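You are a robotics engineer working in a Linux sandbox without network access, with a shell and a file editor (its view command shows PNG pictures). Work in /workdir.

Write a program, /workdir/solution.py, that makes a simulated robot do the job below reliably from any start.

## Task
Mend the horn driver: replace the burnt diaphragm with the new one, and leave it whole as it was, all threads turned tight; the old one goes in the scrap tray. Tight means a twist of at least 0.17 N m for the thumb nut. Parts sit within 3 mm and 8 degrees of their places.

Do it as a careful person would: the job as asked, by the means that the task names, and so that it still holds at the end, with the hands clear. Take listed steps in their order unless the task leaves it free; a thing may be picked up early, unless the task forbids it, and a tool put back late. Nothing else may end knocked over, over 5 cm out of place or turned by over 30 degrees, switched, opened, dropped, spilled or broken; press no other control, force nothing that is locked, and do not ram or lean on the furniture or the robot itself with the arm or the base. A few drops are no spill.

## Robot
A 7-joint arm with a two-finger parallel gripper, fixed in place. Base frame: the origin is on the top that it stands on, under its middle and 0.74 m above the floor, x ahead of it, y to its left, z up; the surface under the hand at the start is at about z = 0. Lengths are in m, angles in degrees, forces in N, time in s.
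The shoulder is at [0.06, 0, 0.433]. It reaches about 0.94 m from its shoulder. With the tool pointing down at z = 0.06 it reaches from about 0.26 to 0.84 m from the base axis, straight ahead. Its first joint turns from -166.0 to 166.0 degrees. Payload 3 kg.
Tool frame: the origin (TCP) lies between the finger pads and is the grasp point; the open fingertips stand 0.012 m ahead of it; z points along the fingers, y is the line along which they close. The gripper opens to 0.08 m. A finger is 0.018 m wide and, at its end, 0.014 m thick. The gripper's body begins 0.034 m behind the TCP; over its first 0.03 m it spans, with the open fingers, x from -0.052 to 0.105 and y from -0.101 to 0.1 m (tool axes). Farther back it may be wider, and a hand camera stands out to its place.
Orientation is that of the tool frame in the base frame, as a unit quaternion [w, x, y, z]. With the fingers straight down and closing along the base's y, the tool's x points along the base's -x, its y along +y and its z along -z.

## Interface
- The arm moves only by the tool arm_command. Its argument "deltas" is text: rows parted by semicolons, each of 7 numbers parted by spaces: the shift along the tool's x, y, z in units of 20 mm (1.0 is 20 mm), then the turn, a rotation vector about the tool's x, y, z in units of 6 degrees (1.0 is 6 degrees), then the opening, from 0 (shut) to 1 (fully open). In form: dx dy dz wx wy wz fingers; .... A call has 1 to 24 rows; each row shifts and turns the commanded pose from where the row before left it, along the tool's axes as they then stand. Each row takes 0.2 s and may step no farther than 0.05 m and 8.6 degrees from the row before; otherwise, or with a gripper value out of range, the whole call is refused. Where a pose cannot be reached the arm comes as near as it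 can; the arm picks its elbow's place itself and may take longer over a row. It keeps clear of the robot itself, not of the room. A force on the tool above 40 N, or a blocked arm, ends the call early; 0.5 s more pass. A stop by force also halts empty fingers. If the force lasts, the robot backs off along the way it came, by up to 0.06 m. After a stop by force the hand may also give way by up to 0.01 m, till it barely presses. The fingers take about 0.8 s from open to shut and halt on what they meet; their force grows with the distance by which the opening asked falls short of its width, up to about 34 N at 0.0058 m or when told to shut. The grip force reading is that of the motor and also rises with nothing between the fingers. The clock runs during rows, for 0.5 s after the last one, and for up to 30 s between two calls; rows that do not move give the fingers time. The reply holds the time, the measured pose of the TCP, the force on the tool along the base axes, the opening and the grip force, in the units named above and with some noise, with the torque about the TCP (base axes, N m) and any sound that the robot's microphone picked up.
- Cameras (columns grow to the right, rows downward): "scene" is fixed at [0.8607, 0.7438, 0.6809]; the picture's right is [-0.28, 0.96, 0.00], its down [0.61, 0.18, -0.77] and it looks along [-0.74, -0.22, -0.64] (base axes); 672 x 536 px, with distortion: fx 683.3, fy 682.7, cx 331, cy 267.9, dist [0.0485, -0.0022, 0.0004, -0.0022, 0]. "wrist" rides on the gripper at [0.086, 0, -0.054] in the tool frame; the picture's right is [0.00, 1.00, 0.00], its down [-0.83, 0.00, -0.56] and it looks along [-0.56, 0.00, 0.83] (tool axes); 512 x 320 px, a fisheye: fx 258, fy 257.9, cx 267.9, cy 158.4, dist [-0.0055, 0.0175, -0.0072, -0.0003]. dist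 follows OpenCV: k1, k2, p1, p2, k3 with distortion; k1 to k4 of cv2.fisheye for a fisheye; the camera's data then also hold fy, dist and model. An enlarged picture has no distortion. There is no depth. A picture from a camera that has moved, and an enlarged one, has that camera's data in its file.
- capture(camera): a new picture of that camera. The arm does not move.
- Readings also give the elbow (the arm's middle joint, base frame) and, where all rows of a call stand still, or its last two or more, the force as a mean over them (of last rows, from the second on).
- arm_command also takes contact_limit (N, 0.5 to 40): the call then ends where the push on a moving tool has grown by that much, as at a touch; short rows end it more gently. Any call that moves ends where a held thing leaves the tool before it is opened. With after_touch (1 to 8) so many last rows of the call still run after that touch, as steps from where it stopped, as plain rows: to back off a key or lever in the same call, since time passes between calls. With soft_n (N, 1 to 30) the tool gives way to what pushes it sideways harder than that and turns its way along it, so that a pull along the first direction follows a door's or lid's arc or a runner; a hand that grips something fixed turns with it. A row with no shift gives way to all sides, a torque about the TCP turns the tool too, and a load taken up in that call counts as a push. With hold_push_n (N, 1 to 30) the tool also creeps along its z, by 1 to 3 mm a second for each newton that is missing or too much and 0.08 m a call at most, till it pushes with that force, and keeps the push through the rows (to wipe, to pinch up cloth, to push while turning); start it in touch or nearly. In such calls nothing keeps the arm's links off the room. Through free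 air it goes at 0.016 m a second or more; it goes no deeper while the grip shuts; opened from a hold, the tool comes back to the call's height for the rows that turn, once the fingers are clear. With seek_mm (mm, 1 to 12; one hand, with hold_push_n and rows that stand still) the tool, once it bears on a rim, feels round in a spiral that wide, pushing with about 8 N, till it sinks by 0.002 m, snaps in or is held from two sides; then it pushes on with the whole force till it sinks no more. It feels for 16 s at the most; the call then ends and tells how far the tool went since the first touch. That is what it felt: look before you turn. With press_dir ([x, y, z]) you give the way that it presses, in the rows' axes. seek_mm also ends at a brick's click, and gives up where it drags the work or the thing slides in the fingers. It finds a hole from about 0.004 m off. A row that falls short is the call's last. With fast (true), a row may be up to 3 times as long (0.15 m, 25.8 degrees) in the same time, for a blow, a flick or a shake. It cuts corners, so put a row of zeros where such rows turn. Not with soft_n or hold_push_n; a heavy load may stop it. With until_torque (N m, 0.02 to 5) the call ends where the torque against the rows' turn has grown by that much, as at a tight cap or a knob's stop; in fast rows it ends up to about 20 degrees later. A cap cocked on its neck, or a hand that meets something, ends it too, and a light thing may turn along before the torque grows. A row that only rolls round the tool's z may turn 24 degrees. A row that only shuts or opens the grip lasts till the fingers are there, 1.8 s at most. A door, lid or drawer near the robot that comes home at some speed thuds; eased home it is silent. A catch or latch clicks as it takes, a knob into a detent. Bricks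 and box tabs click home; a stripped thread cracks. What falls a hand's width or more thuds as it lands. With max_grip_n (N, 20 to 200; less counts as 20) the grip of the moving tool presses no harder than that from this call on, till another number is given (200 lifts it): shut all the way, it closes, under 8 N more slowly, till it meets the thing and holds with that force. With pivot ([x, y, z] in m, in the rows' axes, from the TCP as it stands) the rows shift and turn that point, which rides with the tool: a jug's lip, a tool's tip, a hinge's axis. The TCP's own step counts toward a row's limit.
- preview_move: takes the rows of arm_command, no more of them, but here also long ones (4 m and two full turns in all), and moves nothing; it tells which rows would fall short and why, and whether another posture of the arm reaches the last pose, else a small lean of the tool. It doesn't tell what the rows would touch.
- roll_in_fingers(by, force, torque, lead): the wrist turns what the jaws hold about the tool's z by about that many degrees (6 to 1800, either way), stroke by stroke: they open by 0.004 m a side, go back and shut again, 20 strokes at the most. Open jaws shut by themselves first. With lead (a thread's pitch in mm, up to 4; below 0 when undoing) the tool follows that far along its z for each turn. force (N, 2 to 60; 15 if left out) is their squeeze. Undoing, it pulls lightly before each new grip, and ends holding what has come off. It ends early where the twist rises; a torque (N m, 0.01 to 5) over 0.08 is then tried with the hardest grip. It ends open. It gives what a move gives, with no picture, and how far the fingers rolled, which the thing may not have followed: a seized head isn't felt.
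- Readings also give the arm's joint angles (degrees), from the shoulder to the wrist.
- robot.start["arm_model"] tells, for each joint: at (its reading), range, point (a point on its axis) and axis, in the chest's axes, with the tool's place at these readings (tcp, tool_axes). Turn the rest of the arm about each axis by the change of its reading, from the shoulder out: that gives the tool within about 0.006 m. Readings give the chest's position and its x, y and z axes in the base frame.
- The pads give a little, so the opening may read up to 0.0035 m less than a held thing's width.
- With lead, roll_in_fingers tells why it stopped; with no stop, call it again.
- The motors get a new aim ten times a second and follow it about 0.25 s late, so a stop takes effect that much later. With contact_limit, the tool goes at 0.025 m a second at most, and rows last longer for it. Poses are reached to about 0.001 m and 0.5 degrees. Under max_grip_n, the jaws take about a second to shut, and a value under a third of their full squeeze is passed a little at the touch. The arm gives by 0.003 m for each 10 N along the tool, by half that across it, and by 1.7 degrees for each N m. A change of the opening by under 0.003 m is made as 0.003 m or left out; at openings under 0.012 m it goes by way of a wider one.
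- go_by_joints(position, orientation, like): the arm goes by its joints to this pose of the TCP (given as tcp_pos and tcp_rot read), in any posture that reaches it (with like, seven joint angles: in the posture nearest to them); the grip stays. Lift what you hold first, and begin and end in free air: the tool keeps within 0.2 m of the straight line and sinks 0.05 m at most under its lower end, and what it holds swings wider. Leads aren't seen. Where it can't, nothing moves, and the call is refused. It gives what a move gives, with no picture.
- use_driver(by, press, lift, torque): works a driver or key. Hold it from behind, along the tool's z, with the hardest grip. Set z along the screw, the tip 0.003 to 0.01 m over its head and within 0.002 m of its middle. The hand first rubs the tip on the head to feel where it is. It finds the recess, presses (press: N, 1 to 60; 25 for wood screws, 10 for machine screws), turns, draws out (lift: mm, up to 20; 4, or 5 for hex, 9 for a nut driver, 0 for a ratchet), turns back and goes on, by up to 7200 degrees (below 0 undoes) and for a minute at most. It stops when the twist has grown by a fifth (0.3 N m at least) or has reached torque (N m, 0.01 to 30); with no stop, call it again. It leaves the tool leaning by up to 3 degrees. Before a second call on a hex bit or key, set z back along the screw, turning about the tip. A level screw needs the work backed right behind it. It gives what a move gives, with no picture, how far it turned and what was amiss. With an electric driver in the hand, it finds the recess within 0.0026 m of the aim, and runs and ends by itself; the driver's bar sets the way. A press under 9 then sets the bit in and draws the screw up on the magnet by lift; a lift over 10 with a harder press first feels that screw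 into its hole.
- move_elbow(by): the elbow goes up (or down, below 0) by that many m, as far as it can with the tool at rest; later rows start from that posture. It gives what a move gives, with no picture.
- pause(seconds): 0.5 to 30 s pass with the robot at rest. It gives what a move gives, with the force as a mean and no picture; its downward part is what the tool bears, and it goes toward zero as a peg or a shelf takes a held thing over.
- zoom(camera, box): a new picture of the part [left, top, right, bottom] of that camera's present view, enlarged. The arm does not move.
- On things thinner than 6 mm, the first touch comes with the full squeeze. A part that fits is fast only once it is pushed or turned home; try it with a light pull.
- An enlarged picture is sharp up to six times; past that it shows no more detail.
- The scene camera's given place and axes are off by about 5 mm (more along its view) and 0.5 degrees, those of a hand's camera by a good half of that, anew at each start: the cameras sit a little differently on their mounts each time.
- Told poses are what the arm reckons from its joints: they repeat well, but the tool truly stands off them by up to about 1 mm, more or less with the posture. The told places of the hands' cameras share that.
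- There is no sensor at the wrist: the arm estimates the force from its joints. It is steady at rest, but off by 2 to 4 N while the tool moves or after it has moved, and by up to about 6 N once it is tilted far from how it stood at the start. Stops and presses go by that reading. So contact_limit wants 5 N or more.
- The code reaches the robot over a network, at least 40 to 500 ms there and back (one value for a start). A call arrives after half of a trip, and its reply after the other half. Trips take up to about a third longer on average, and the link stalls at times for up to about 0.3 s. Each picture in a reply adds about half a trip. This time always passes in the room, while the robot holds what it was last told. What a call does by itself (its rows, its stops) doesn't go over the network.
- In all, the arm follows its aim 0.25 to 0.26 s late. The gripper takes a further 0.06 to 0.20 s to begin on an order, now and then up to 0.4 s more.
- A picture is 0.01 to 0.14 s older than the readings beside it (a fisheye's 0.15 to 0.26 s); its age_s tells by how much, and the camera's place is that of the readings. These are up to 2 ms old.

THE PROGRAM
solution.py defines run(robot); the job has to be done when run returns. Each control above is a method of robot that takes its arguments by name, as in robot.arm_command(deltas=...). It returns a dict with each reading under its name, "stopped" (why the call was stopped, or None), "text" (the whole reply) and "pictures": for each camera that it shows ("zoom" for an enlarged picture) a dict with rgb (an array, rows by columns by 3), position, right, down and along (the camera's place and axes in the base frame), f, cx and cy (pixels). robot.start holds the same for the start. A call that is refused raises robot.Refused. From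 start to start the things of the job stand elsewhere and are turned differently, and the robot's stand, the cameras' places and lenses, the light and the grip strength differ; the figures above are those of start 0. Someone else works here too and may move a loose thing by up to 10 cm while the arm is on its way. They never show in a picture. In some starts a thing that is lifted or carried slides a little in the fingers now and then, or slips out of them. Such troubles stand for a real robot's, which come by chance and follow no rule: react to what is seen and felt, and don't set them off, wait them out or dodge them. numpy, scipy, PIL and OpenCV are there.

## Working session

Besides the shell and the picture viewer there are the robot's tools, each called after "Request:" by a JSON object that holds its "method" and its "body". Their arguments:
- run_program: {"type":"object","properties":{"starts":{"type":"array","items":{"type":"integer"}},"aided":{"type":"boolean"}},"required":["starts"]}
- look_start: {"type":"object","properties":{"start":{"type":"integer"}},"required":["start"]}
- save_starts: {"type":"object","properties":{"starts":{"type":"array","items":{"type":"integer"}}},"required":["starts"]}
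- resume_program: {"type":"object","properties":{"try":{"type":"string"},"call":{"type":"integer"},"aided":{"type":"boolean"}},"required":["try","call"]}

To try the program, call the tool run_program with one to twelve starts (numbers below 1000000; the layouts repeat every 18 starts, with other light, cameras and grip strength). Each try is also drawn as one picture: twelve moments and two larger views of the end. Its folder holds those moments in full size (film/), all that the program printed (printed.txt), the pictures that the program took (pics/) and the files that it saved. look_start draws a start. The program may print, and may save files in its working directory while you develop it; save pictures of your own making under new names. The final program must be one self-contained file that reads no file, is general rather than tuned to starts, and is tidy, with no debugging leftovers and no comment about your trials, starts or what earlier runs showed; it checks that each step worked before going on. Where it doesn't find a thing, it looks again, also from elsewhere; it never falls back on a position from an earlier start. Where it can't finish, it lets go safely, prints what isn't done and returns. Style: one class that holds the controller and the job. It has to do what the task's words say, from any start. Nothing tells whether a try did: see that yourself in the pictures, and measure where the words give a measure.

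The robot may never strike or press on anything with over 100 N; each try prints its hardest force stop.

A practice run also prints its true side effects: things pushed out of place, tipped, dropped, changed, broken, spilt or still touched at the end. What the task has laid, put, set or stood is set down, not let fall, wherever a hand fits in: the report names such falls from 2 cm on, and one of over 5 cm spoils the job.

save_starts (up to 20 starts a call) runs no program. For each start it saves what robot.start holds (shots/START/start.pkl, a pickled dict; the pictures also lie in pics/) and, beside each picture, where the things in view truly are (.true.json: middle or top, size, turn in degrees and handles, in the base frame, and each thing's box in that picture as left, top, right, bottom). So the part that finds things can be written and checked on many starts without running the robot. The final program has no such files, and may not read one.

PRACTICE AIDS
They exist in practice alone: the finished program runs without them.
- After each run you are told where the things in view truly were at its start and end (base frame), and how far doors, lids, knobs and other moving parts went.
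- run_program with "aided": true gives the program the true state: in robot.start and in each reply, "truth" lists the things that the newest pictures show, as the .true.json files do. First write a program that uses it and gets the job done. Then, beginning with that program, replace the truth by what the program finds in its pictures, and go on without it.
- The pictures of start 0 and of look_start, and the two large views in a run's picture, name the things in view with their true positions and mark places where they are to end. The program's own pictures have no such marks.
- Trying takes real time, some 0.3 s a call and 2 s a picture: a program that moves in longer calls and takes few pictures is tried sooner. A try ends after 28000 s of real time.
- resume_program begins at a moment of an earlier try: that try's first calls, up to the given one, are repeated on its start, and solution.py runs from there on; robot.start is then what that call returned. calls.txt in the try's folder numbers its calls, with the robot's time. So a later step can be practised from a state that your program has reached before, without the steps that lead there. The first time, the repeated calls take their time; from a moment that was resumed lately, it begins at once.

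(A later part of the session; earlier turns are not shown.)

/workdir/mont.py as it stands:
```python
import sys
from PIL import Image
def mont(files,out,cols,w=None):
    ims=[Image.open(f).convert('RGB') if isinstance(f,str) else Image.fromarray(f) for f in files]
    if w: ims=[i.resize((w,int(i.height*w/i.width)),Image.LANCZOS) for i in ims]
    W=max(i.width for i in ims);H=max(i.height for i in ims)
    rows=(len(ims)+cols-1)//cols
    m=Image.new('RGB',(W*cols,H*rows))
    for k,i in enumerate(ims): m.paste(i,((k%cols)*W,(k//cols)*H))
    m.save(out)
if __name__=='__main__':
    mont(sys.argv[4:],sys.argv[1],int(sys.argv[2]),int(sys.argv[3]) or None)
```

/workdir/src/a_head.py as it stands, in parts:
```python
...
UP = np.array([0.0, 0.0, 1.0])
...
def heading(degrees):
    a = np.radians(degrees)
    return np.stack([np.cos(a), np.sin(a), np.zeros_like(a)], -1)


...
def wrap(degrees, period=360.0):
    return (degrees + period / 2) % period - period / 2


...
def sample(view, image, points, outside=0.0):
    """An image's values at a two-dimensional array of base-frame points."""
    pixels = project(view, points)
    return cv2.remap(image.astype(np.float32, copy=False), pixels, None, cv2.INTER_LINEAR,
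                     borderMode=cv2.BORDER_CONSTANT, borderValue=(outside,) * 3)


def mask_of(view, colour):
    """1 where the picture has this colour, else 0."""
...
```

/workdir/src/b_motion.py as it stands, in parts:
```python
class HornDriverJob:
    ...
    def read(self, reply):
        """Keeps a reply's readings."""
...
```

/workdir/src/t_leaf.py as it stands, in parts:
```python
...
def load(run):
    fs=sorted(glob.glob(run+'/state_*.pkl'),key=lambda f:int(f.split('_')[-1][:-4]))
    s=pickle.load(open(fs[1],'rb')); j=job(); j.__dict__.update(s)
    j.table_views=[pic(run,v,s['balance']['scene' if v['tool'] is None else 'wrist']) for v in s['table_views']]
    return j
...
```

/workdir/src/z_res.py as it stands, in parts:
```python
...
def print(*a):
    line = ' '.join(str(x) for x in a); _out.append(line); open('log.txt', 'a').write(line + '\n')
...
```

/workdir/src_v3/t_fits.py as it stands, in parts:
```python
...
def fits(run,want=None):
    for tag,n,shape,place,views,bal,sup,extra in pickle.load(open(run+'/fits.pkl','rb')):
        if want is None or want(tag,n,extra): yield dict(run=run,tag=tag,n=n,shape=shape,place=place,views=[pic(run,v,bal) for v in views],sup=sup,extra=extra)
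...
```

```bash
cd /workdir && python3 - <<'EOF'
import pickle,glob,re
for f in sorted(glob.glob('shots/*/start.pkl'))[:30:3]:
    s=pickle.load(open(f,'rb')); print(f,s['chest position'],s['chest axes'][0],s['arm_model']['point'][1],s['joint angles'])
for l in open('runs/029_start4/joints.txt'):
    a=re.findall(r'\[([^\]]*)\]',l); J=eval(a[0])
    if abs(J[2])>60: print(l[:130])
EOF
awk '$1<=12' runs/029_start4/joints.txt | cut -c1-130
```

```text
shots/0/start.pkl [-0.0001, 0.0, 0.4329] [1.0, -0.0002, 0.0] [0.06, 0.0, 0.0] [111.8, 8.1, -17.0, 137.4, 4.2, 34.9, 91.5]
shots/11/start.pkl [-0.0001, 0.0, 0.4331] [1.0, -0.0002, 0.0] [0.06, 0.0, 0.0] [47.7, -3.2, 1.5, 133.8, 0.1, 49.5, 49.1]
shots/14/start.pkl [-0.0, 0.0002, 0.433] [1.0, 0.0002, 0.0] [0.06, 0.0, 0.0] [68.4, -10.1, 1.0, 149.8, 0.3, 40.3, 69.1]
shots/17/start.pkl [-0.0, 0.0001, 0.4331] [1.0, 0.0, 0.0] [0.06, 0.0, 0.0] [11.8, -18.9, -38.8, 145.3, -15.0, 50.8, -15.7]
shots/21/start.pkl [0.0001, 0.0, 0.4331] [1.0, 0.0004, 0.0] [0.06, 0.0, 0.0] [-80.0, -13.8, -0.8, 147.6, -0.2, 46.1, -80.7]
shots/3/start.pkl [0.0, -0.0001, 0.433] [1.0, 0.0004, 0.0] [0.06, 0.0, 0.0] [-38.1, -4.9, -0.4, 142.8, 0.0, 42.2, -38.5]
shots/36/start.pkl [-0.0, -0.0, 0.4331] [1.0, 0.0, 0.0] [0.06, 0.0, 0.0] [86.0, 4.2, -0.6, 142.2, 0.1, 33.4, 85.4]
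shots/5/start.pkl [0.0, 0.0001, 0.4329] [1.0, -0.0002, 0.0] [0.06, 0.0, 0.0] [78.4, -20.2, 1.4, 156.9, 0.7, 43.3, 79.2]
shots/8/start.pkl [0.0002, -0.0, 0.4329] [1.0, 0.0, 0.0] [0.06, 0.0, 0.0] [38.6, 1.4, 1.0, 132.5, 0.0, 46.3, 39.6]
253 arm_command [63.4, 77.1, -124.8, 164.3, 46.5, 98.3, -18.4] [0.1908, -0.1913, 0.3547] [0.254, 0.236, 0.5501] [0.9, -0.1, -0.8]

254 arm_command [89.1, 79.0, -123.6, 165.1, 47.8, 94.4, -45.4] [0.2631, -0.1305, 0.354] [0.1331, 0.3, 0.5379] [1.1, -0.1, -1.1]

255 move_elbow [125.0, 51.3, -156.0, 169.2, 18.0, 70.8, -15.5] [0.2628, -0.1308, 0.3538] [-0.027, 0.1832, 0.6899] [0.4, 0.7, 0.1]

258 arm_command [146.6, -69.5, -133.4, 56.6, -46.4, 70.0, 46.2] [0.8282, -0.1271, 0.2051] [0.357, -0.124, 0.4909] [-0.2, 0.0, -0.5
259 arm_command [149.2, -78.8, -135.6, 51.2, -49.2, 65.0, 45.6] [0.8278, -0.1274, 0.1151] [0.3661, -0.115, 0.436] [-0.9, 0.4, -1.4
262 arm_command [22.0, -30.5, -105.2, 159.7, -40.9, 51.0, 3.8] [0.1517, -0.2425, 0.163] [-0.076, -0.1411, 0.6942] [1.0, 0.7, -0.4]
263 arm_command [10.3, -27.5, -99.9, 166.0, -41.6, 51.0, 0.4] [0.1158, -0.2051, 0.1626] [-0.0811, -0.1078, 0.7069] [2.5, 0.8, 0.2]
264 move_elbow [16.5, -10.8, -98.2, 168.0, -19.0, 42.3, -16.0] [0.1161, -0.2052, 0.1625] [0.0159, -0.0979, 0.7409] [1.0, 0.4, 0.0]
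2 arm_command [-67.1, -5.3, 0.0, 141.2, 0.0, 44.1, -67.2] [0.2418, -0.4307, 0.3302] [0.0811, -0.049, 0.7549] [0.8, 0.6, -1.6]
4 arm_command [-71.1, -13.2, 2.7, 149.8, 1.3, 43.5, -1.0] [0.2143, -0.3903, 0.3299] [0.066, -0.007, 0.759] [0.3, 1.4, -0.6]
7 arm_command [-71.4, 13.7, 6.0, 149.7, -5.2, 16.5, 8.4] [0.2468, -0.3899, 0.1694] [0.118, -0.1439, 0.72] [0.9, -0.2, -0.9]
10 arm_command [-60.8, 20.1, -6.0, 148.5, 10.6, 11.4, 62.1] [0.2146, -0.4018, 0.135] [0.1432, -0.1659, 0.702] [0.9, 0.4, -1.5]
```

```bash
cd /workdir && awk '$1>=225 && $1<=275' runs/029_start4/joints.txt | cut -c1-140;  grep -v elbow runs/029_start4/log.txt | cut -c1-190 | sed -n '/scrap_burnt/,/put_on cover/p'
```

```text
225 arm_command [-75.3, 18.6, 16.9, 160.3, -19.0, 23.0, -166.5] [0.2292, -0.2232, 0.1043] [0.1279, -0.1639, 0.7072] [1.3, -0.5, -1.1]
228 arm_command [-48.0, 17.4, -3.7, 160.8, 3.3, 21.7, -62.0] [0.2291, -0.2232, 0.1043] [0.1719, -0.1322, 0.7101] [2.4, 0.5, -0.7]
231 arm_command [-7.8, 17.2, 1.5, 161.8, -2.6, 20.9, -12.8] [0.3323, -0.0274, 0.1033] [0.231, -0.021, 0.7109] [1.7, 0.2, -0.3]
234 arm_command [-35.0, 19.4, 21.9, 160.8, -25.3, 23.3, -116.8] [0.332, -0.0273, 0.1029] [0.223, -0.0771, 0.7059] [1.0, 0.7, -1.1]
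237 arm_command [-74.8, 15.5, 11.6, 165.1, -25.8, 10.3, -161.6] [0.2216, -0.2387, 0.1136] [0.1181, -0.1531, 0.716] [2.6, 0.6, -1.0]
240 arm_command [-51.4, 20.1, 20.2, 164.2, -22.2, 28.7, -134.2] [0.2533, -0.0849, 0.0962] [0.1948, -0.124, 0.7031] [1.3, 0.1, 0.6]
243 arm_command [-24.4, 18.2, 0.5, 165.0, -1.3, 26.8, -28.7] [0.253, -0.0849, 0.0961] [0.2218, -0.0729, 0.7069] [2.5, 0.7, -0.5]
246 arm_command [-54.3, 15.8, -38.6, 165.5, 23.6, 34.6, 13.3] [0.0181, -0.2098, 0.1226] [0.105, -0.1501, 0.719] [0.1, 0.1, 0.2]
247 arm_command [-54.3, 15.8, -38.6, 165.5, 23.5, 34.6, 13.3] [0.0183, -0.2098, 0.1226] [0.1051, -0.15, 0.72] [0.1, 0.1, 0.1]
250 arm_command [-43.0, 19.5, -46.9, 164.7, 31.9, 37.1, 67.6] [0.0182, -0.2099, 0.1224] [0.1351, -0.1518, 0.712] [1.3, 0.6, -1.2]
253 arm_command [63.4, 77.1, -124.8, 164.3, 46.5, 98.3, -18.4] [0.1908, -0.1913, 0.3547] [0.254, 0.236, 0.5501] [0.9, -0.1, -0.8]
254 arm_command [89.1, 79.0, -123.6, 165.1, 47.8, 94.4, -45.4] [0.2631, -0.1305, 0.354] [0.1331, 0.3, 0.5379] [1.1, -0.1, -1.1]
255 move_elbow [125.0, 51.3, -156.0, 169.2, 18.0, 70.8, -15.5] [0.2628, -0.1308, 0.3538] [-0.027, 0.1832, 0.6899] [0.4, 0.7, 0.1]
258 arm_command [146.6, -69.5, -133.4, 56.6, -46.4, 70.0, 46.2] [0.8282, -0.1271, 0.2051] [0.357, -0.124, 0.4909] [-0.2, 0.0, -0.5]
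259 arm_command [149.2, -78.8, -135.6, 51.2, -49.2, 65.0, 45.6] [0.8278, -0.1274, 0.1151] [0.3661, -0.115, 0.436] [-0.9, 0.4, -1.4]
262 arm_command [22.0, -30.5, -105.2, 159.7, -40.9, 51.0, 3.8] [0.1517, -0.2425, 0.163] [-0.076, -0.1411, 0.6942] [1.0, 0.7, -0.4]
263 arm_command [10.3, -27.5, -99.9, 166.0, -41.6, 51.0, 0.4] [0.1158, -0.2051, 0.1626] [-0.0811, -0.1078, 0.7069] [2.5, 0.8, 0.2]
264 move_elbow [16.5, -10.8, -98.2, 168.0, -19.0, 42.3, -16.0] [0.1161, -0.2052, 0.1625] [0.0159, -0.0979, 0.7409] [1.0, 0.4, 0.0]
267 arm_command [15.1, 25.2, -37.4, 165.4, 44.6, 32.8, -30.3] [0.2095, -0.1195, 0.0966] [0.26, 0.0018, 0.691] [1.8, 0.4, -0.1]
270 arm_command [30.9, 33.4, -48.5, 163.5, 57.5, 41.9, 50.9] [0.2093, -0.1196, 0.0968] [0.28, 0.0599, 0.667] [1.9, 1.1, -0.6]
271 move_elbow [1.0, 21.2, -27.9, 166.4, 33.1, 29.1, 67.5] [0.2093, -0.1197, 0.0968] [0.2429, -0.0347, 0.701] [1.8, 0.9, -0.6]
275 arm_command [-6.4, 18.8, -27.2, 161.2, 41.0, 15.9, 61.1] [0.2738, -0.2138, 0.1145] [0.2259, -0.057, 0.7089] [0.3, 0.5, -0.5]
[182 459s] == step scrap_burnt
[185 463s] tray True (array([199., -97.,   4.]), 87)
[188 468s] driver [ 220.6 -400.     0. ] yaw -29.2 tilt 0.0 sup 0.93 pins 0.0 true [ 220. -400.   33.] yaw 91.0 tilt 0
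[189 468s] grasp burnt [ 220.6 -400.    65.7] turn-az 74 lean [ 0. -0.] gap 1.4
[198 485s] take burnt precheck 0.99 open 0.0514 grip 38.8 F [0.4, 2.5, -0.3]
[201 489s] held burnt [-0.  -0.3  7.4] lean [ 0.1 -0.3] yaw -11.4 sup 0.86 open 0.0514
[210 519s] lower burnt [212.2 -98.1  26.5] turn-az 178 lean [ 0. 24.] above 1.0 miss [ 1.3 -0.1  0.1]
[213 523s] shows burnt [212.  -98.9  12.5] yaw 142.0 tilt 0.0 sup 0.24 true [206. -92.  11.] yaw -127.0 tilt 0
[216 527s] tray True (array([198., -90.,   4.]), 86)
[229 544s] loose burnt [ 210.6 -189.2   20.1] yaw 49.1 tilt 41.6 sup 0.38 true [206. -92.  11.] yaw -127.0 tilt 0
[235 556s] loose burnt [295.7 -28.5  12. ] yaw -150.1 tilt 1.2 sup 0.01 true [206. -92.  11.] yaw -127.0 tilt 0
[244 572s] loose burnt [217.  -68.8  13. ] yaw 50.9 tilt 14.0 sup 0.25 true [206. -92.  11.] yaw -127.0 tilt 0
[251 587s] loose burnt [  31.  -146.4   14.7] yaw 103.0 tilt 5.4 sup 0.02 true [206. -92.  11.] yaw -127.0 tilt 0
[272 634s] loose burnt [162.5 -97.   16.7] yaw -154.0 tilt 27.7 sup 0.16 true [206. -92.  11.] yaw -127.0 tilt 0
[282 650s] loose burnt [206.1 -92.   12.6] yaw 52.8 tilt 0.3 sup 0.97 true [206. -92.  11.] yaw -127.0 tilt 0
[283 650s] == step put_on new
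[290 666s] loose new [ 320.6 -636.9    8.6] yaw -81.4 tilt 0.3 sup 0.97 true [ 321. -637.    7.] yaw -81.0 tilt 0
[292 666s] grasp new [ 320.6 -636.9   16.6] turn-az 16 lean [-0.2 -0.3] gap 25.1
[299 685s] take new precheck 0.94 open 0.0508 grip 39.4 F [0.5, 0.4, -1.6]
[302 689s] held new [ 0.5 -0.1  8.2] lean [-0.2  0.2] yaw -30.1 sup 0.98 open 0.0508
[306 696s] driver [ 220.5 -399.9    0. ] yaw -29.1 tilt 0.0 sup 0.85 pins 120 true [ 220. -400.   33.] yaw 91.0 tilt 0
[309 700s] held new [0.7 0.1 8.4] lean [-0.2  0.1] yaw -24.3 sup 0.98 open 0.0502
[316 714s] lower new [ 220.8 -400.6   66.1] turn-az 3 lean [0. 0.] above 0.1 miss [ 0.  -0.3 -0.1]
[321 721s] driver [ 220.3 -400.     0. ] yaw -29.1 tilt 0.0 sup 0.93 pins 120 true [ 220. -400.   33.] yaw 91.0 tilt 0
[321 721s] == step put_on cover
```

```bash
cd /workdir && cat > src/t_m.py <<'EOF'
exec(open('src/t_fits.py').read().split("if __name__")[0])
ims=[]
for run,ns in (('029_start4',(213,282)),('029_start16',(260,)),('029_start17',(271,)),('029_start3',(205,)),('029_start14',range(200,225)),('029_start15',range(190,215))):
    for f in fits('runs/'+run,lambda t,n,e:n in ns and 'burnt' in t and 'held' not in t):
        v=f['views'][0]; m=mask_of(v,'brown'); print(run,f['n'],f['tag'],v['file'])
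        ims+=[cv2.resize(v['rgb'],(320,320)),cv2.resize((v['rgb']*0.4+np.array([0,150,0])*m[...,None]).astype(np.uint8),(320,320))]
mont(ims,'v/a.png',6)
EOF
python3 src/t_m.py
```

```text
029_start4 213 shows burnt runs/029_start4/pics/255_zoom.json
029_start4 282 loose burnt runs/029_start4/pics/325_zoom.json
029_start16 260 shows burnt runs/029_start16/pics/301_zoom.json
029_start17 271 shows burnt runs/029_start17/pics/312_zoom.json
029_start3 205 shows burnt runs/029_start3/pics/243_zoom.json
029_start14 219 shows burnt runs/029_start14/pics/259_zoom.json
029_start15 200 shows burnt runs/029_start15/pics/237_zoom.json
029_start15 206 shows burnt runs/029_start15/pics/243_zoom.json
```

View /workdir/v/a.png

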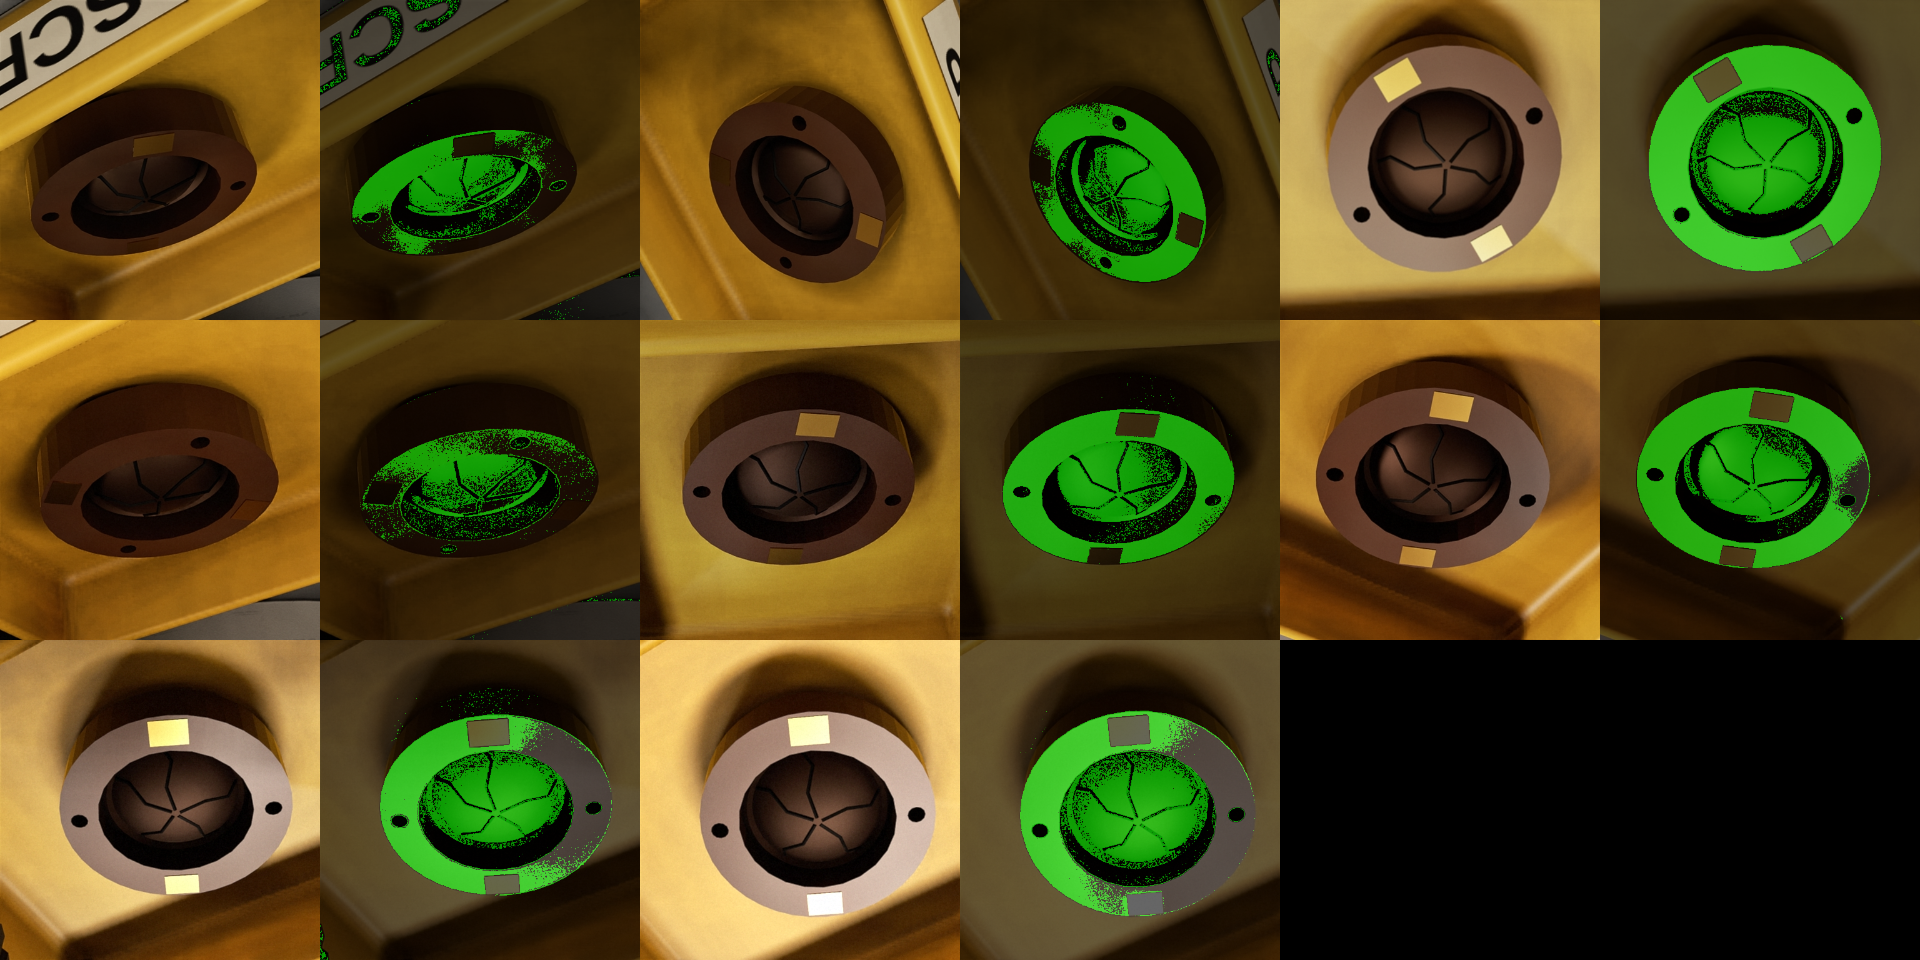

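```bash
cd /workdir && cat > src/t_m2.py <<'EOF'
exec(open('src/t_fits.py').read().split("if __name__")[0])
import os
for run in sorted(glob.glob('runs/02[69]_*')):
    for f in fits(run,lambda t,n,e:'burnt' in t):
        if f['sup']<0.6: continue
        v=f['views'][0]; c,A=f['place']; ring=heading(np.arange(0,360,3))
        def st(P):
            h=sample(v,v['image'],(c+P@A.T)[None],np.nan); h=h[np.isfinite(h).all(2)][None]; h=cv2.cvtColor(h,cv2.COLOR_RGB2HSV)[0]
            return '%s %s'%(np.percentile(wrap(h[:,0]),[10,50,85]).round(),np.percentile(h[:,1],[10,50,90]).round(2))
        print(run[5:],f['n'],f['tag'],'top',st(ring*0.0245+0.0055*UP),'| around',st(ring*0.034-0.008*UP))
EOF
python3 src/t_m2.py
```

```text
026_start0 192 held burnt top [16. 22. 25.] [0.57 0.66 0.8 ] | around [ 2. 30. 40.] [0.17 0.24 0.73]
026_start0 203 shows burnt top [21. 22. 24.] [0.62 0.67 0.74] | around [14. 40. 42.] [0.64 0.82 0.9 ]
026_start10 192 held burnt top [12. 21. 24.] [0.25 0.33 0.74] | around [-169.   20.   37.] [0.07 0.3  1.  ]
026_start10 200 shows burnt top [19. 20. 22.] [0.19 0.42 0.58] | around [19. 39. 46.] [0.3  0.59 0.92]
026_start10 211 shows burnt top [18. 20. 22.] [0.22 0.42 0.6 ] | around [37. 43. 46.] [0.51 0.58 0.79]
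026_start10 228 shows burnt top [18. 20. 22.] [0.21 0.41 0.63] | around [37. 43. 46.] [0.51 0.57 0.77]
026_start10 238 held burnt top [ 9. 19. 23.] [0.35 0.74 0.85] | around [ 0. 29. 40.] [0.41 0.85 1.  ]
026_start10 245 shows burnt top [19. 21. 23.] [0.15 0.44 0.8 ] | around [20. 38. 43.] [0.19 0.5  0.94]
026_start11 193 held burnt top [17. 22. 25.] [0.31 0.43 0.74] | around [-150.   23.   42.] [0.02 0.32 0.94]
026_start11 202 shows burnt top [17. 19. 22.] [0.11 0.21 0.43] | around [19. 38. 40.] [0.14 0.45 0.92]
026_start12 192 held burnt top [ 6. 20. 24.] [0.46 0.59 0.74] | around [ 2. 36. 47.] [0.03 0.32 0.72]
026_start12 199 shows burnt top [17. 20. 23.] [0.23 0.63 0.74] | around [20. 37. 40.] [0.43 0.78 0.84]
026_start13 189 held burnt top [12. 21. 25.] [0.29 0.39 0.77] | around [-170.   21.   46.] [0.04 0.32 0.94]
026_start13 197 shows burnt top [18. 20. 23.] [0.2  0.25 0.47] | around [20. 38. 43.] [0.27 0.56 0.74]
026_start6 190 held burnt top [ 9. 20. 25.] [0.33 0.41 0.8 ] | around [-163.   21.   41.] [0.05 0.31 0.78]
026_start6 199 shows burnt top [17. 20. 23.] [0.18 0.25 0.5 ] | around [20. 38. 42.] [0.25 0.57 0.75]
026_start8 191 held burnt top [12. 21. 23.] [0.33 0.44 0.8 ] | around [-176.   21.   42.] [0.04 0.36 1.  ]
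026_start8 199 shows burnt top [16. 19. 21.] [0.17 0.2  0.44] | around [18. 37. 41.] [0.19 0.48 0.57]
026_start9 197 held burnt top [18. 22. 26.] [0.58 0.63 0.78] | around [ 5. 28. 42.] [0.11 0.22 0.79]
026_start9 205 shows burnt top [20. 21. 24.] [0.55 0.62 0.72] | around [22. 42. 46.] [0.62 0.74 0.83]
029_start10 197 held burnt top [13. 21. 23.] [0.25 0.33 0.73] | around [-172.   20.   35.] [0.09 0.27 0.88]
029_start10 207 shows burnt top [19. 21. 24.] [0.1  0.28 0.6 ] | around [21. 37. 45.] [0.17 0.53 0.94]
029_start10 213 shows burnt top [19. 20. 22.] [0.21 0.41 0.6 ] | around [37. 41. 46.] [0.51 0.57 0.8 ]
029_start14 211 held burnt top [12. 20. 22.] [0.5  0.71 0.83] | around [  3.  27. 101.] [0.03 0.38 0.86]
029_start14 219 shows burnt top [18. 20. 22.] [0.16 0.47 0.59] | around [19. 38. 45.] [0.33 0.68 0.77]
029_start14 225 shows burnt top [17. 19. 21.] [0.21 0.35 0.46] | around [18. 42. 45.] [0.22 0.64 0.78]
029_start15 189 held burnt top [11. 19. 25.] [0.23 0.33 0.76] | around [-159.   16.   36.] [0.04 0.24 0.65]
029_start15 200 shows burnt top [16. 19. 23.] [0.13 0.19 0.27] | around [19. 38. 45.] [0.17 0.48 0.65]
029_start15 206 shows burnt top [15. 19. 22.] [0.1  0.17 0.24] | around [18. 43. 46.] [0.11 0.45 0.61]
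029_start16 245 held burnt top [17. 21. 24.] [0.26 0.36 0.81] | around [-150.   20.   35.] [0.07 0.27 0.91]
029_start16 254 shows burnt top [21. 22. 24.] [0.5  0.59 0.71] | around [37. 38. 40.] [0.73 0.76 0.81]
029_start16 260 shows burnt top [19. 21. 24.] [0.18 0.28 0.37] | around [44. 47. 48.] [0.44 0.48 0.53]
029_start17 196 held burnt top [18. 22. 26.] [0.47 0.68 0.78] | around [ 7. 29. 40.] [0.11 0.25 0.83]
029_start17 206 shows burnt top [20. 21. 24.] [0.55 0.63 0.73] | around [-92.  23.  76.] [0.01 0.02 0.7 ]
029_start17 212 shows burnt top [20. 21. 23.] [0.5  0.58 0.7 ] | around [-139.   21.   70.] [0.   0.01 0.65]
029_start17 215 shows burnt top [20. 21. 23.] [0.52 0.59 0.7 ] | around [-124.   22.   68.] [0.   0.01 0.66]
029_start17 229 held burnt top [17. 22. 24.] [0.65 0.7  0.82] | around [-49.  21.  39.] [0.01 0.09 0.82]
029_start17 238 shows burnt top [20. 21. 23.] [0.55 0.63 0.73] | around [-117.   22.   52.] [0.   0.02 0.7 ]
029_start17 244 shows burnt top [20. 21. 23.] [0.52 0.59 0.7 ] | around [-142.   21.   74.] [0.   0.01 0.66]
029_start17 247 shows burnt top [20. 21. 23.] [0.51 0.59 0.7 ] | around [-132.   21.  107.] [0.01 0.01 0.66]
029_start17 258 held burnt top [17. 22. 24.] [0.65 0.71 0.83] | around [-95.  20.  41.] [0.01 0.1  0.83]
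029_start17 265 shows burnt top [18. 21. 23.] [0.74 0.85 0.94] | around [12. 40. 44.] [0.76 0.84 0.92]
029_start17 271 shows burnt top [20. 23. 25.] [0.73 0.79 0.89] | around [12. 40. 42.] [0.77 0.84 0.91]
029_start2 192 held burnt top [12. 21. 25.] [0.28 0.36 0.82] | around [-159.   21.   39.] [0.05 0.27 0.68]
029_start2 203 shows burnt top [17. 20. 24.] [0.17 0.33 0.82] | around [22. 39. 43.] [0.17 0.53 0.78]
029_start2 209 shows burnt top [17. 20. 22.] [0.19 0.31 0.39] | around [35. 41. 44.] [0.51 0.58 0.77]
029_start3 191 held burnt top [ 8. 18. 23.] [0.25 0.34 0.81] | around [-68.  25. 166.] [0.03 0.25 0.67]
029_start3 199 shows burnt top [16. 19. 22.] [0.18 0.45 0.66] | around [17. 38. 44.] [0.26 0.64 0.88]
029_start3 205 shows burnt top [18. 20. 22.] [0.43 0.55 0.73] | around [17. 39. 45.] [0.52 0.72 0.89]
029_start4 201 held burnt top [12. 20. 23.] [0.29 0.4  0.76] | around [-152.   19.   38.] [0.02 0.3  0.94]
029_start4 282 loose burnt top [20. 22. 24.] [0.61 0.72 0.81] | around [22. 39. 41.] [0.71 0.84 0.89]
```

```bash
cd /workdir && cat build.sh && wc -l src/*.py && cat src/a_head.py src/a2_shapes.py
```

```text
cat src/a_head.py src/a2_shapes.py src/b_motion.py src/c_fit.py src/d_job.py src/${1:-z_dev}.py > solution.py && python3 -m pyflakes solution.py 2>/dev/null; python3 -c "import ast;ast.parse(open('solution.py').read())" && wc -l solution.py
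    68 src/a2_shapes.py
   311 src/a_head.py
   292 src/b_motion.py
   355 src/c_fit.py
    37 src/d_collect.py
   393 src/d_job.py
    13 src/t_a.py
    30 src/t_fits.py
    22 src/t_fk.py
    51 src/t_geom.py
    34 src/t_geom2.py
    44 src/t_geom3.py
    16 src/t_geom4.py
    42 src/t_geom5.py
    27 src/t_geom6.py
    15 src/t_held.py
    20 src/t_leaf.py
     6 src/t_leaf2.py
     7 src/t_m.py
    10 src/t_m2.py
    63 src/t_survey.py
    27 src/t_way.py
    14 src/t_x.py
    96 src/z_dev.py
   109 src/z_exp.py
     4 src/z_final.py
   121 src/z_res.py
  2227 total
"""Replace the burnt diaphragm of a horn driver and close the driver again."""
import heapq
import re
from itertools import product

import cv2
import numpy as np
from scipy.ndimage import gaussian_filter1d
from scipy.spatial.transform import Rotation

UP = np.array([0.0, 0.0, 1.0])
UPRIGHT = (0.0, 0.0)
FINGERS_DOWN = np.diag([-1.0, 1.0, -1.0])
SHOULDER = np.array([0.06, 0.0, 0.433])
UPPER_ARM, FOREARM = 0.3266, 0.3928
WRIST_BEND = -17.0              # the least angle from the forearm's line outward to the fingers
FOLDED, STRETCHED = 0.235, 0.705    # the least and the most from the shoulder to the wrist
FULL_OPENING = 0.08
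FINGERTIP = 0.012               # how far the fingers reach beyond the TCP
TURN_RANGE = (-95.0, 185.0)     # the hand's turn from its bearing that suits the last joint

# Hue range (degrees), least and most saturation, after white balance.
COLOURS = {
    'red': (-18, 16, 0.42, 1.0),
    'blue': (195, 260, 0.25, 1.0),
    'yellow': (36, 56, 0.60, 1.0),
    'brass': (24, 62, 0.35, 1.0),
    'cork': (22, 38, 0.38, 0.72),
    'brown': (-10, 32, 0.16, 0.75),
}
GLARE = 195                     # polished brass may mirror a lamp and look all but white
# Colour, height at which it shows, and area, of the things as they are told in a wide picture.
LOOKS = {
    'cover': ('red', 0.012, 0.0108),
    'tray': ('yellow', 0.018, 0.0155),
    'cork': ('cork', 0.008, 0.0068),
    'new': ('blue', 0.010, 0.0025),
    'burnt': ('brown', 0.010, 0.0025),
    'nut': ('brass', 0.018, 0.0007),
    'pole': ('red', 0.0, 0.00053),
}
LEAFLET = (0.21, 0.0965, 0.265)  # half width, half depth, height
TRAY = (0.065, 0.055, 0.028, 0.004)  # half length, half width, height, floor

# A shape is a list of upright pieces (x, y, bottom, top, radius, colour); one without height is a
# circle on a face. A part's origin is the middle of the piece by which it is gripped.
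STUDS = [(0.0, 0.046), (-0.03984, -0.023), (0.03984, -0.023)]
PIN_RADIUS = 0.02175
MAGNET_TOP, COVER_TOP, PIN_TOP, STUD_TOP = 0.0523, 0.057, 0.0595, 0.0652


def diaphragm(colour):
    shape = [(0, 0, -0.0055, 0.0055, 0.02595, colour), (0, 0, 0.0055, 0.0055, 0.0172, None)]
    shape += [(x, 0, 0.0055, 0.0055, 0.0018, None) for x in (-PIN_RADIUS, PIN_RADIUS)]
    return dict(shape=shape, size=0.027, foot=0.0085, width=0.052, depth=0.008,
                seat=0.0577, entry=0.007, play=0.0007, period=180)


# size: of a ball round the origin that holds the part; foot: the origin's height on the table;
# width: in the jaws; depth: of the origin ahead of the TCP; seat: the origin's height when it is
# home on the driver; entry: how far it slides down its pins or studs; play: how far aside it still
# finds them; period: of its symmetry.
PARTS = {
    'nut': dict(shape=[(0, 0, -0.0255, -0.0055, 0.0065, 'brass'), (0, 0, -0.0055, 0.0045, 0.0125, 'brass'),
                       (0, 0, 0.0055, 0.0055, 0.0115, None)],
                size=0.026, foot=0.0255, width=0.025, depth=0.0005,
                seat=0.0827, entry=0.003, play=0.0011, period=None),
    'cover': dict(shape=[(0, 0, -0.013, -0.0083, 0.058, 'red'), (0, 0, -0.0083, 0.0078, 0.030, None),
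                         *[(x, y, -0.0083, -0.0083, 0.0035, None) for x, y in STUDS]],
                  size=0.06, foot=0.013, width=0.060, depth=0.0065,
                  seat=0.0653, entry=0.013, play=0.0007, period=120),
    'new': diaphragm('blue'),
    'burnt': diaphragm('brown'),
}
NUTS = ('first nut', 'second nut', 'third nut')
THREAD_LENGTH = 0.0056          # how much higher than tight a nut stands when it is set on its stud
THREAD_PITCH = 1.0              # mm
NUT_GRIP_HEIGHT = 0.089         # keeps the fingertips above the cover's boss
NUT_OPENING = 0.034
STROKE = (-73.0, 163.0)         # the hand's turn from its bearing at the two ends of a stroke
TIGHT = 0.2                     # N m

COARSE = (0.010, 0.007, 0.005, 0.003)   # how far edges are looked for in the rounds of a fit
MEDIUM = (0.003, 0.002, 0.0015)
FINE = (0.0015, 0.001, 0.0007, 0.0007)


def about_z(degrees):
    return Rotation.from_euler('z', degrees, degrees=True).as_matrix()


def spin(vector):
    return Rotation.from_rotvec(vector).as_matrix()


def heading(degrees):
    a = np.radians(degrees)
    return np.stack([np.cos(a), np.sin(a), np.zeros_like(a)], -1)


def angle_of(vector):
    return np.degrees(np.arctan2(vector[1], vector[0]))


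def wrap(degrees, period=360.0):
    return (degrees + period / 2) % period - period / 2


def unit(vectors):
    return vectors / np.maximum(np.linalg.norm(vectors, axis=-1, keepdims=True), 1e-12)


def at_height(point, z):
    return np.array([point[0], point[1], z])


def apart(a, b):
    """Horizontal distance."""
    return np.linalg.norm(np.asarray(a)[..., :2] - np.asarray(b)[..., :2], axis=-1)


def bearing(point):
    return angle_of(point - SHOULDER)


def lean_of(axis):
    """The level rotation vector, in degrees, that takes the vertical to this axis."""
    return unit(np.cross(UP, axis))[:2] * np.degrees(np.arccos(np.clip(axis[2], -1, 1)))


def leaning(lean):
    return spin(np.radians([lean[0], lean[1], 0.0]))


def pose_of(point, turn, lean=UPRIGHT):
    """A tool pose is [x, y, z, turn about the vertical, lean x, lean y]."""
    return np.array([*point, turn, *lean], float)


def tool_axes(pose):
    return leaning(pose[4:]) @ about_z(pose[3]) @ FINGERS_DOWN


def backed(pose, distance):
    """The pose drawn back along the fingers."""
    return pose_of(pose[:3] - distance * tool_axes(pose)[:, 2], pose[3], pose[4:])


def between(start, goal, step):
    """Poses on the straight way to the goal, each at most one row from the last."""
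    way = goal - start
    count = max(np.linalg.norm(way[:3]) / step, (abs(way[3]) + np.linalg.norm(way[4:])) / 8, 1)
    return np.linspace(start, goal, int(np.ceil(count - 1e-6)) + 1)[1:]


def round_the_arm(start, goal):
    """Poses on a way that swings round the arm's column and bends out where the arm can't fold."""
    ends = [np.r_[apart(pose, SHOULDER), bearing(pose[:3]), pose[2:]] for pose in (start, goal)]
    poses = []
    for out, way, *rest in np.linspace(*ends, len(between(start, goal, 0.03)) + 1)[1:]:
        pose = np.r_[(SHOULDER + out * heading(way))[:2], rest]
        while np.linalg.norm(wrist_of(pose) - SHOULDER) < FOLDED - 0.001:
            pose[:3] += 0.002 * heading(way)
        poses.append(pose)
    return poses


def raised(pose, height):
    return pose + [0, 0, height, 0, 0, 0]


def pose_with(point, axes):
    """The pose with these tool axes at this point, turned the way that the last joint allows."""
    lean = lean_of(-axes[:, 2])
    turn = wrap(angle_of(leaning(lean).T @ -axes[:, 0]) - bearing(point) - np.mean(TURN_RANGE))
    return pose_of(point, bearing(point) + np.mean(TURN_RANGE) + turn, lean)


def tilt_of(axes):
    return np.degrees(np.arccos(np.clip(axes[2, 2], -1, 1)))


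def lattice(xs, ys, zs, radius=0.0):
    return np.stack(np.meshgrid(xs, ys, zs, [radius]), -1).reshape(-1, 4)


def hand_points(width):
    """Balls (x, y, z, radius) in the tool frame that cover the hand at this opening."""
    balls = [lattice(np.linspace(-0.024, 0.024, 7), np.linspace(-0.101, 0.101, 26), [-0.034]),
             lattice([-0.034, 0.034], np.linspace(-0.102, 0.102, 11), [-0.06, -0.1]),
             lattice([-0.052, -0.044, -0.036], np.linspace(-0.018, 0.018, 5), [-0.039, -0.09]),
             lattice(np.linspace(0.07, 0.107, 6), np.linspace(-0.02, 0.02, 6), [-0.042, -0.09]),
             lattice([0], [0], [-0.15, -0.2, -0.25], 0.052),
             lattice([0], [-0.068], [-0.125], 0.024)]
    for out, z in ((0, 0.012), (0.007, 0.012), (0.014, 0.012), (0.015, 0), (0.027, -0.028)):
        balls.append(lattice([-0.009, -0.003, 0.003, 0.009], np.array([-1, 1]) * (width / 2 + out), [z]))
    return np.vstack(balls)


def wrist_of(pose):
    """Where the arm's wrist is at this tool pose."""
    along, out = tool_axes(pose)[:, 2], heading(bearing(pose[:3]))
    return pose[:3] - 0.207 * along - 0.088 * unit(out - (out @ along) * along)


def project(view, points):
    """Pixel places of base-frame points; what the lens cannot see lands outside the picture."""
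    v = (points - view['eye']) @ view['axes'].T
    off = np.maximum(np.hypot(v[..., 0], v[..., 1]), 1e-9)
    angle = np.arctan2(off, v[..., 2])
    k = view.get('dist')
    if view.get('model') == 'fisheye':
        seen = angle < 1.35
        a2 = angle ** 2
        scale = angle * (1 + a2 * (k[0] + a2 * (k[1] + a2 * (k[2] + a2 * k[3])))) / off
        x, y = v[..., 0] * scale, v[..., 1] * scale
    else:
        seen = angle < (1.2 if k is None else 0.85)
        depth = np.where(seen, v[..., 2], 1.0)
        x, y = v[..., 0] / depth, v[..., 1] / depth
        if k is not None:
            r2 = x * x + y * y
            scale = 1 + r2 * (k[0] + r2 * (k[1] + r2 * k[4]))
            x, y = (x * scale + 2 * k[2] * x * y + k[3] * (r2 + 2 * x * x),
                    y * scale + 2 * k[3] * x * y + k[2] * (r2 + 2 * y * y))
    pixels = np.stack([view['f'] * x + view['cx'], view.get('fy', view['f']) * y + view['cy']], -1)
    return np.where(seen[..., None], pixels, -99.0).astype(np.float32)


def sample(view, image, points, outside=0.0):
    """An image's values at a two-dimensional array of base-frame points."""
    pixels = project(view, points)
    return cv2.remap(image.astype(np.float32, copy=False), pixels, None, cv2.INTER_LINEAR,
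                     borderMode=cv2.BORDER_CONSTANT, borderValue=(outside,) * 3)


def mask_of(view, colour):
    """1 where the picture has this colour, else 0."""
    if colour not in view:
        hue, saturation, value = cv2.split(view['hsv'])
        if colour == 'table':
            mask = (saturation < 0.2) & (value > 0.45 * view['level']) & (value < 1.45 * view['level'])
        else:
            low, high, palest, deepest = COLOURS[colour]
            mask = (((hue - low) % 360 < high - low) & (saturation >= palest) & (saturation <= deepest)
                    & (value > 0.04))
            if colour == 'brass':
                mask |= view['rgb'].min(2) > GLARE
        view[colour] = mask.astype(np.float32)
    return view[colour]


def level_grid(centre, half, step, z):
    line = np.arange(-half, half, step)
    x, y = np.meshgrid(centre[0] + line, centre[1] + line)
    return np.stack([x, y, np.full_like(x, z)], -1)


def prism(centre, turn, halves, height):
    """An upright convex body as rows (normal, offset); halves: its faces' distances all round."""
    normals = heading(turn + np.arange(len(halves)) * 360.0 / len(halves))
    sides = np.column_stack([normals, normals @ at_height(centre, 0) + halves])
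    return np.vstack([sides, [0, 0, 1, height]])


def post(centre, radius, height):
    return prism(centre, 0, [radius] * 12, height)


def tent(centre, turn):
    half_width, half_depth, height = LEAFLET
    body = prism(centre, turn, [half_depth, half_width] * 2, height)
    for face in (0, 2):
        body[face, 2] = half_depth / height
        body[face] /= np.linalg.norm(body[face, :3])
    return body


def gap_to(body, points):
    """About how far points lie outside a convex body; below zero inside it."""
    return (points @ body[:, :3].T - body[:, 3]).max(-1)


def kind_of(name):
    return 'nut' if name in NUTS else name


def part_of(name):
    return PARTS[kind_of(name)]


def shifted(shape, x, y, z):
    return [(px + x, py + y, bottom + z, top + z, *rest) for px, py, bottom, top, *rest in shape]


def round_pieces(shape):
    return [piece for piece in shape if piece[0] == piece[1] == 0]


def rim_points(shape):
    """Points round the rims of a shape's solid pieces."""
    ring = heading(np.arange(0, 360, 15))
    return np.vstack([[x, y, z] + radius * ring for x, y, bottom, top, radius, _ in shape
                      if top > bottom for z in (bottom, top)])


def bodies_of(shape, centre, axes):
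    """Upright posts that enclose a shape's solid pieces."""
    clouds = [centre + rim_points([piece]) @ axes.T for piece in shape if piece[3] > piece[2]]
    return [post(cloud.mean(0), max(apart(cloud, cloud.mean(0)).max(), 0.004), cloud[:, 2].max())
            for cloud in clouds]


def outlines(shape, eye):
    """The edges of a shape that an eye sees, all in the shape's frame.

    Returns their points, the directions across them, the piece of each, and which of them
    border on the background.
    """
    points, alongs, outs, pieces, borders = [], [], [], [], []

    def add(piece, places, along, out, border):
        points.append(places)
        alongs.append(np.broadcast_to(along, places.shape))
        outs.append(np.broadcast_to(out, places.shape))
        pieces.append(np.full(len(places), piece))
        borders.append(np.broadcast_to(border, len(places)))

    for piece, (x, y, bottom, top, radius, _) in enumerate(shape):
        middle = np.array([x, y, 0.0])
        out = heading(np.linspace(0, 360, int(np.clip(radius * 2400, 16, 96)), endpoint=False))
        ring = middle + radius * out
        wall_seen = (((eye - ring) * out).sum(1) > 0) & (top > bottom)
        for z, side in ((top, 1), (bottom, -1))[:1 + (top > bottom)]:
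            cap_seen = side * (eye[2] - z) > 0
            seen = wall_seen | cap_seen
            add(piece, (ring + z * UP)[seen], np.cross(UP, out[seen]), out[seen] + side * UP,
                (wall_seen != cap_seen)[seen])
        if top > bottom and apart(eye, middle) > radius:
            heights = np.arange(bottom + 0.001, top - 0.0005, 0.0015)[:, None]
            for side in (-1, 1):
                swing = side * np.degrees(np.arccos(radius / apart(eye, middle)))
                flank = heading(angle_of(eye - middle) + swing)
                add(piece, middle + radius * flank + heights * UP, UP, flank, True)
    points, alongs, outs, pieces, borders = map(np.concatenate, (points, alongs, outs, pieces, borders))

    sight = eye - points
    seen = np.ones(len(points), bool)
    for piece, (x, y, bottom, top, radius, _) in enumerate(shape):
        if top > bottom:
            rise = np.where(np.abs(sight[:, 2]) < 1e-9, 1e-9, sight[:, 2])
            slab = np.sort([(z - points[:, 2]) / rise for z in (bottom + 0.0004, top - 0.0004)], 0)
            offset, level = points[:, :2] - [x, y], sight[:, :2]
            nearest = np.clip(-(offset * level).sum(1) / (level ** 2).sum(1), *np.maximum(slab, 0))
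            inside = np.linalg.norm(offset + nearest[:, None] * level, axis=1) < radius + 0.0004
            seen &= ~(inside & (slab[1] > 0) & (pieces != piece))
    across = unit(np.cross(sight, alongs))
    across *= np.sign((across * outs).sum(1))[:, None]
    return points[seen], across[seen], pieces[seen], borders[seen]


def find_edges(view, image, points, across, reach, colour=False):
    """How far across each point the nearest clear edge lies, and how clear it is (0 to 1)."""
    offsets = np.linspace(-1.4 * reach, 1.4 * reach, 57)
    profile = sample(view, image, points[:, None] + offsets[:, None] * across[:, None], np.nan)
    slope = gaussian_filter1d(profile, 2.5, axis=1, order=1) * 2.5 * np.sqrt(2 * np.pi)
    if colour:
        clarity = np.nan_to_num(-slope - 0.25) / 0.4
    else:
        brightness = gaussian_filter1d(profile.max(2), 5, axis=1)
        clarity = np.nan_to_num(np.linalg.norm(slope, axis=2) / (brightness + 0.1) - 0.03) / 0.25
    peaks = np.zeros(clarity.shape, bool)
    peaks[:, 8:-8] = (clarity[:, 8:-8] >= clarity[:, 7:-9]) & (clarity[:, 8:-8] > clarity[:, 9:-7])
    appeal = np.where(peaks, np.sqrt(np.maximum(clarity, 0)) * np.exp(-0.5 * (offsets / reach) ** 2), 0)
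    best, rows = np.clip(appeal.argmax(1), 1, len(offsets) - 2), np.arange(len(points))
    before, peak, after = (clarity[rows, best + shift] for shift in (-1, 0, 1))
    nudge = 0.5 * (after - before) / np.maximum(2 * peak - before - after, 1e-6)
    return (offsets[best] + np.clip(nudge, -0.5, 0.5) * (offsets[1] - offsets[0]),
            np.clip(peak, 0, 1) * (appeal[rows, best] > 0))
```

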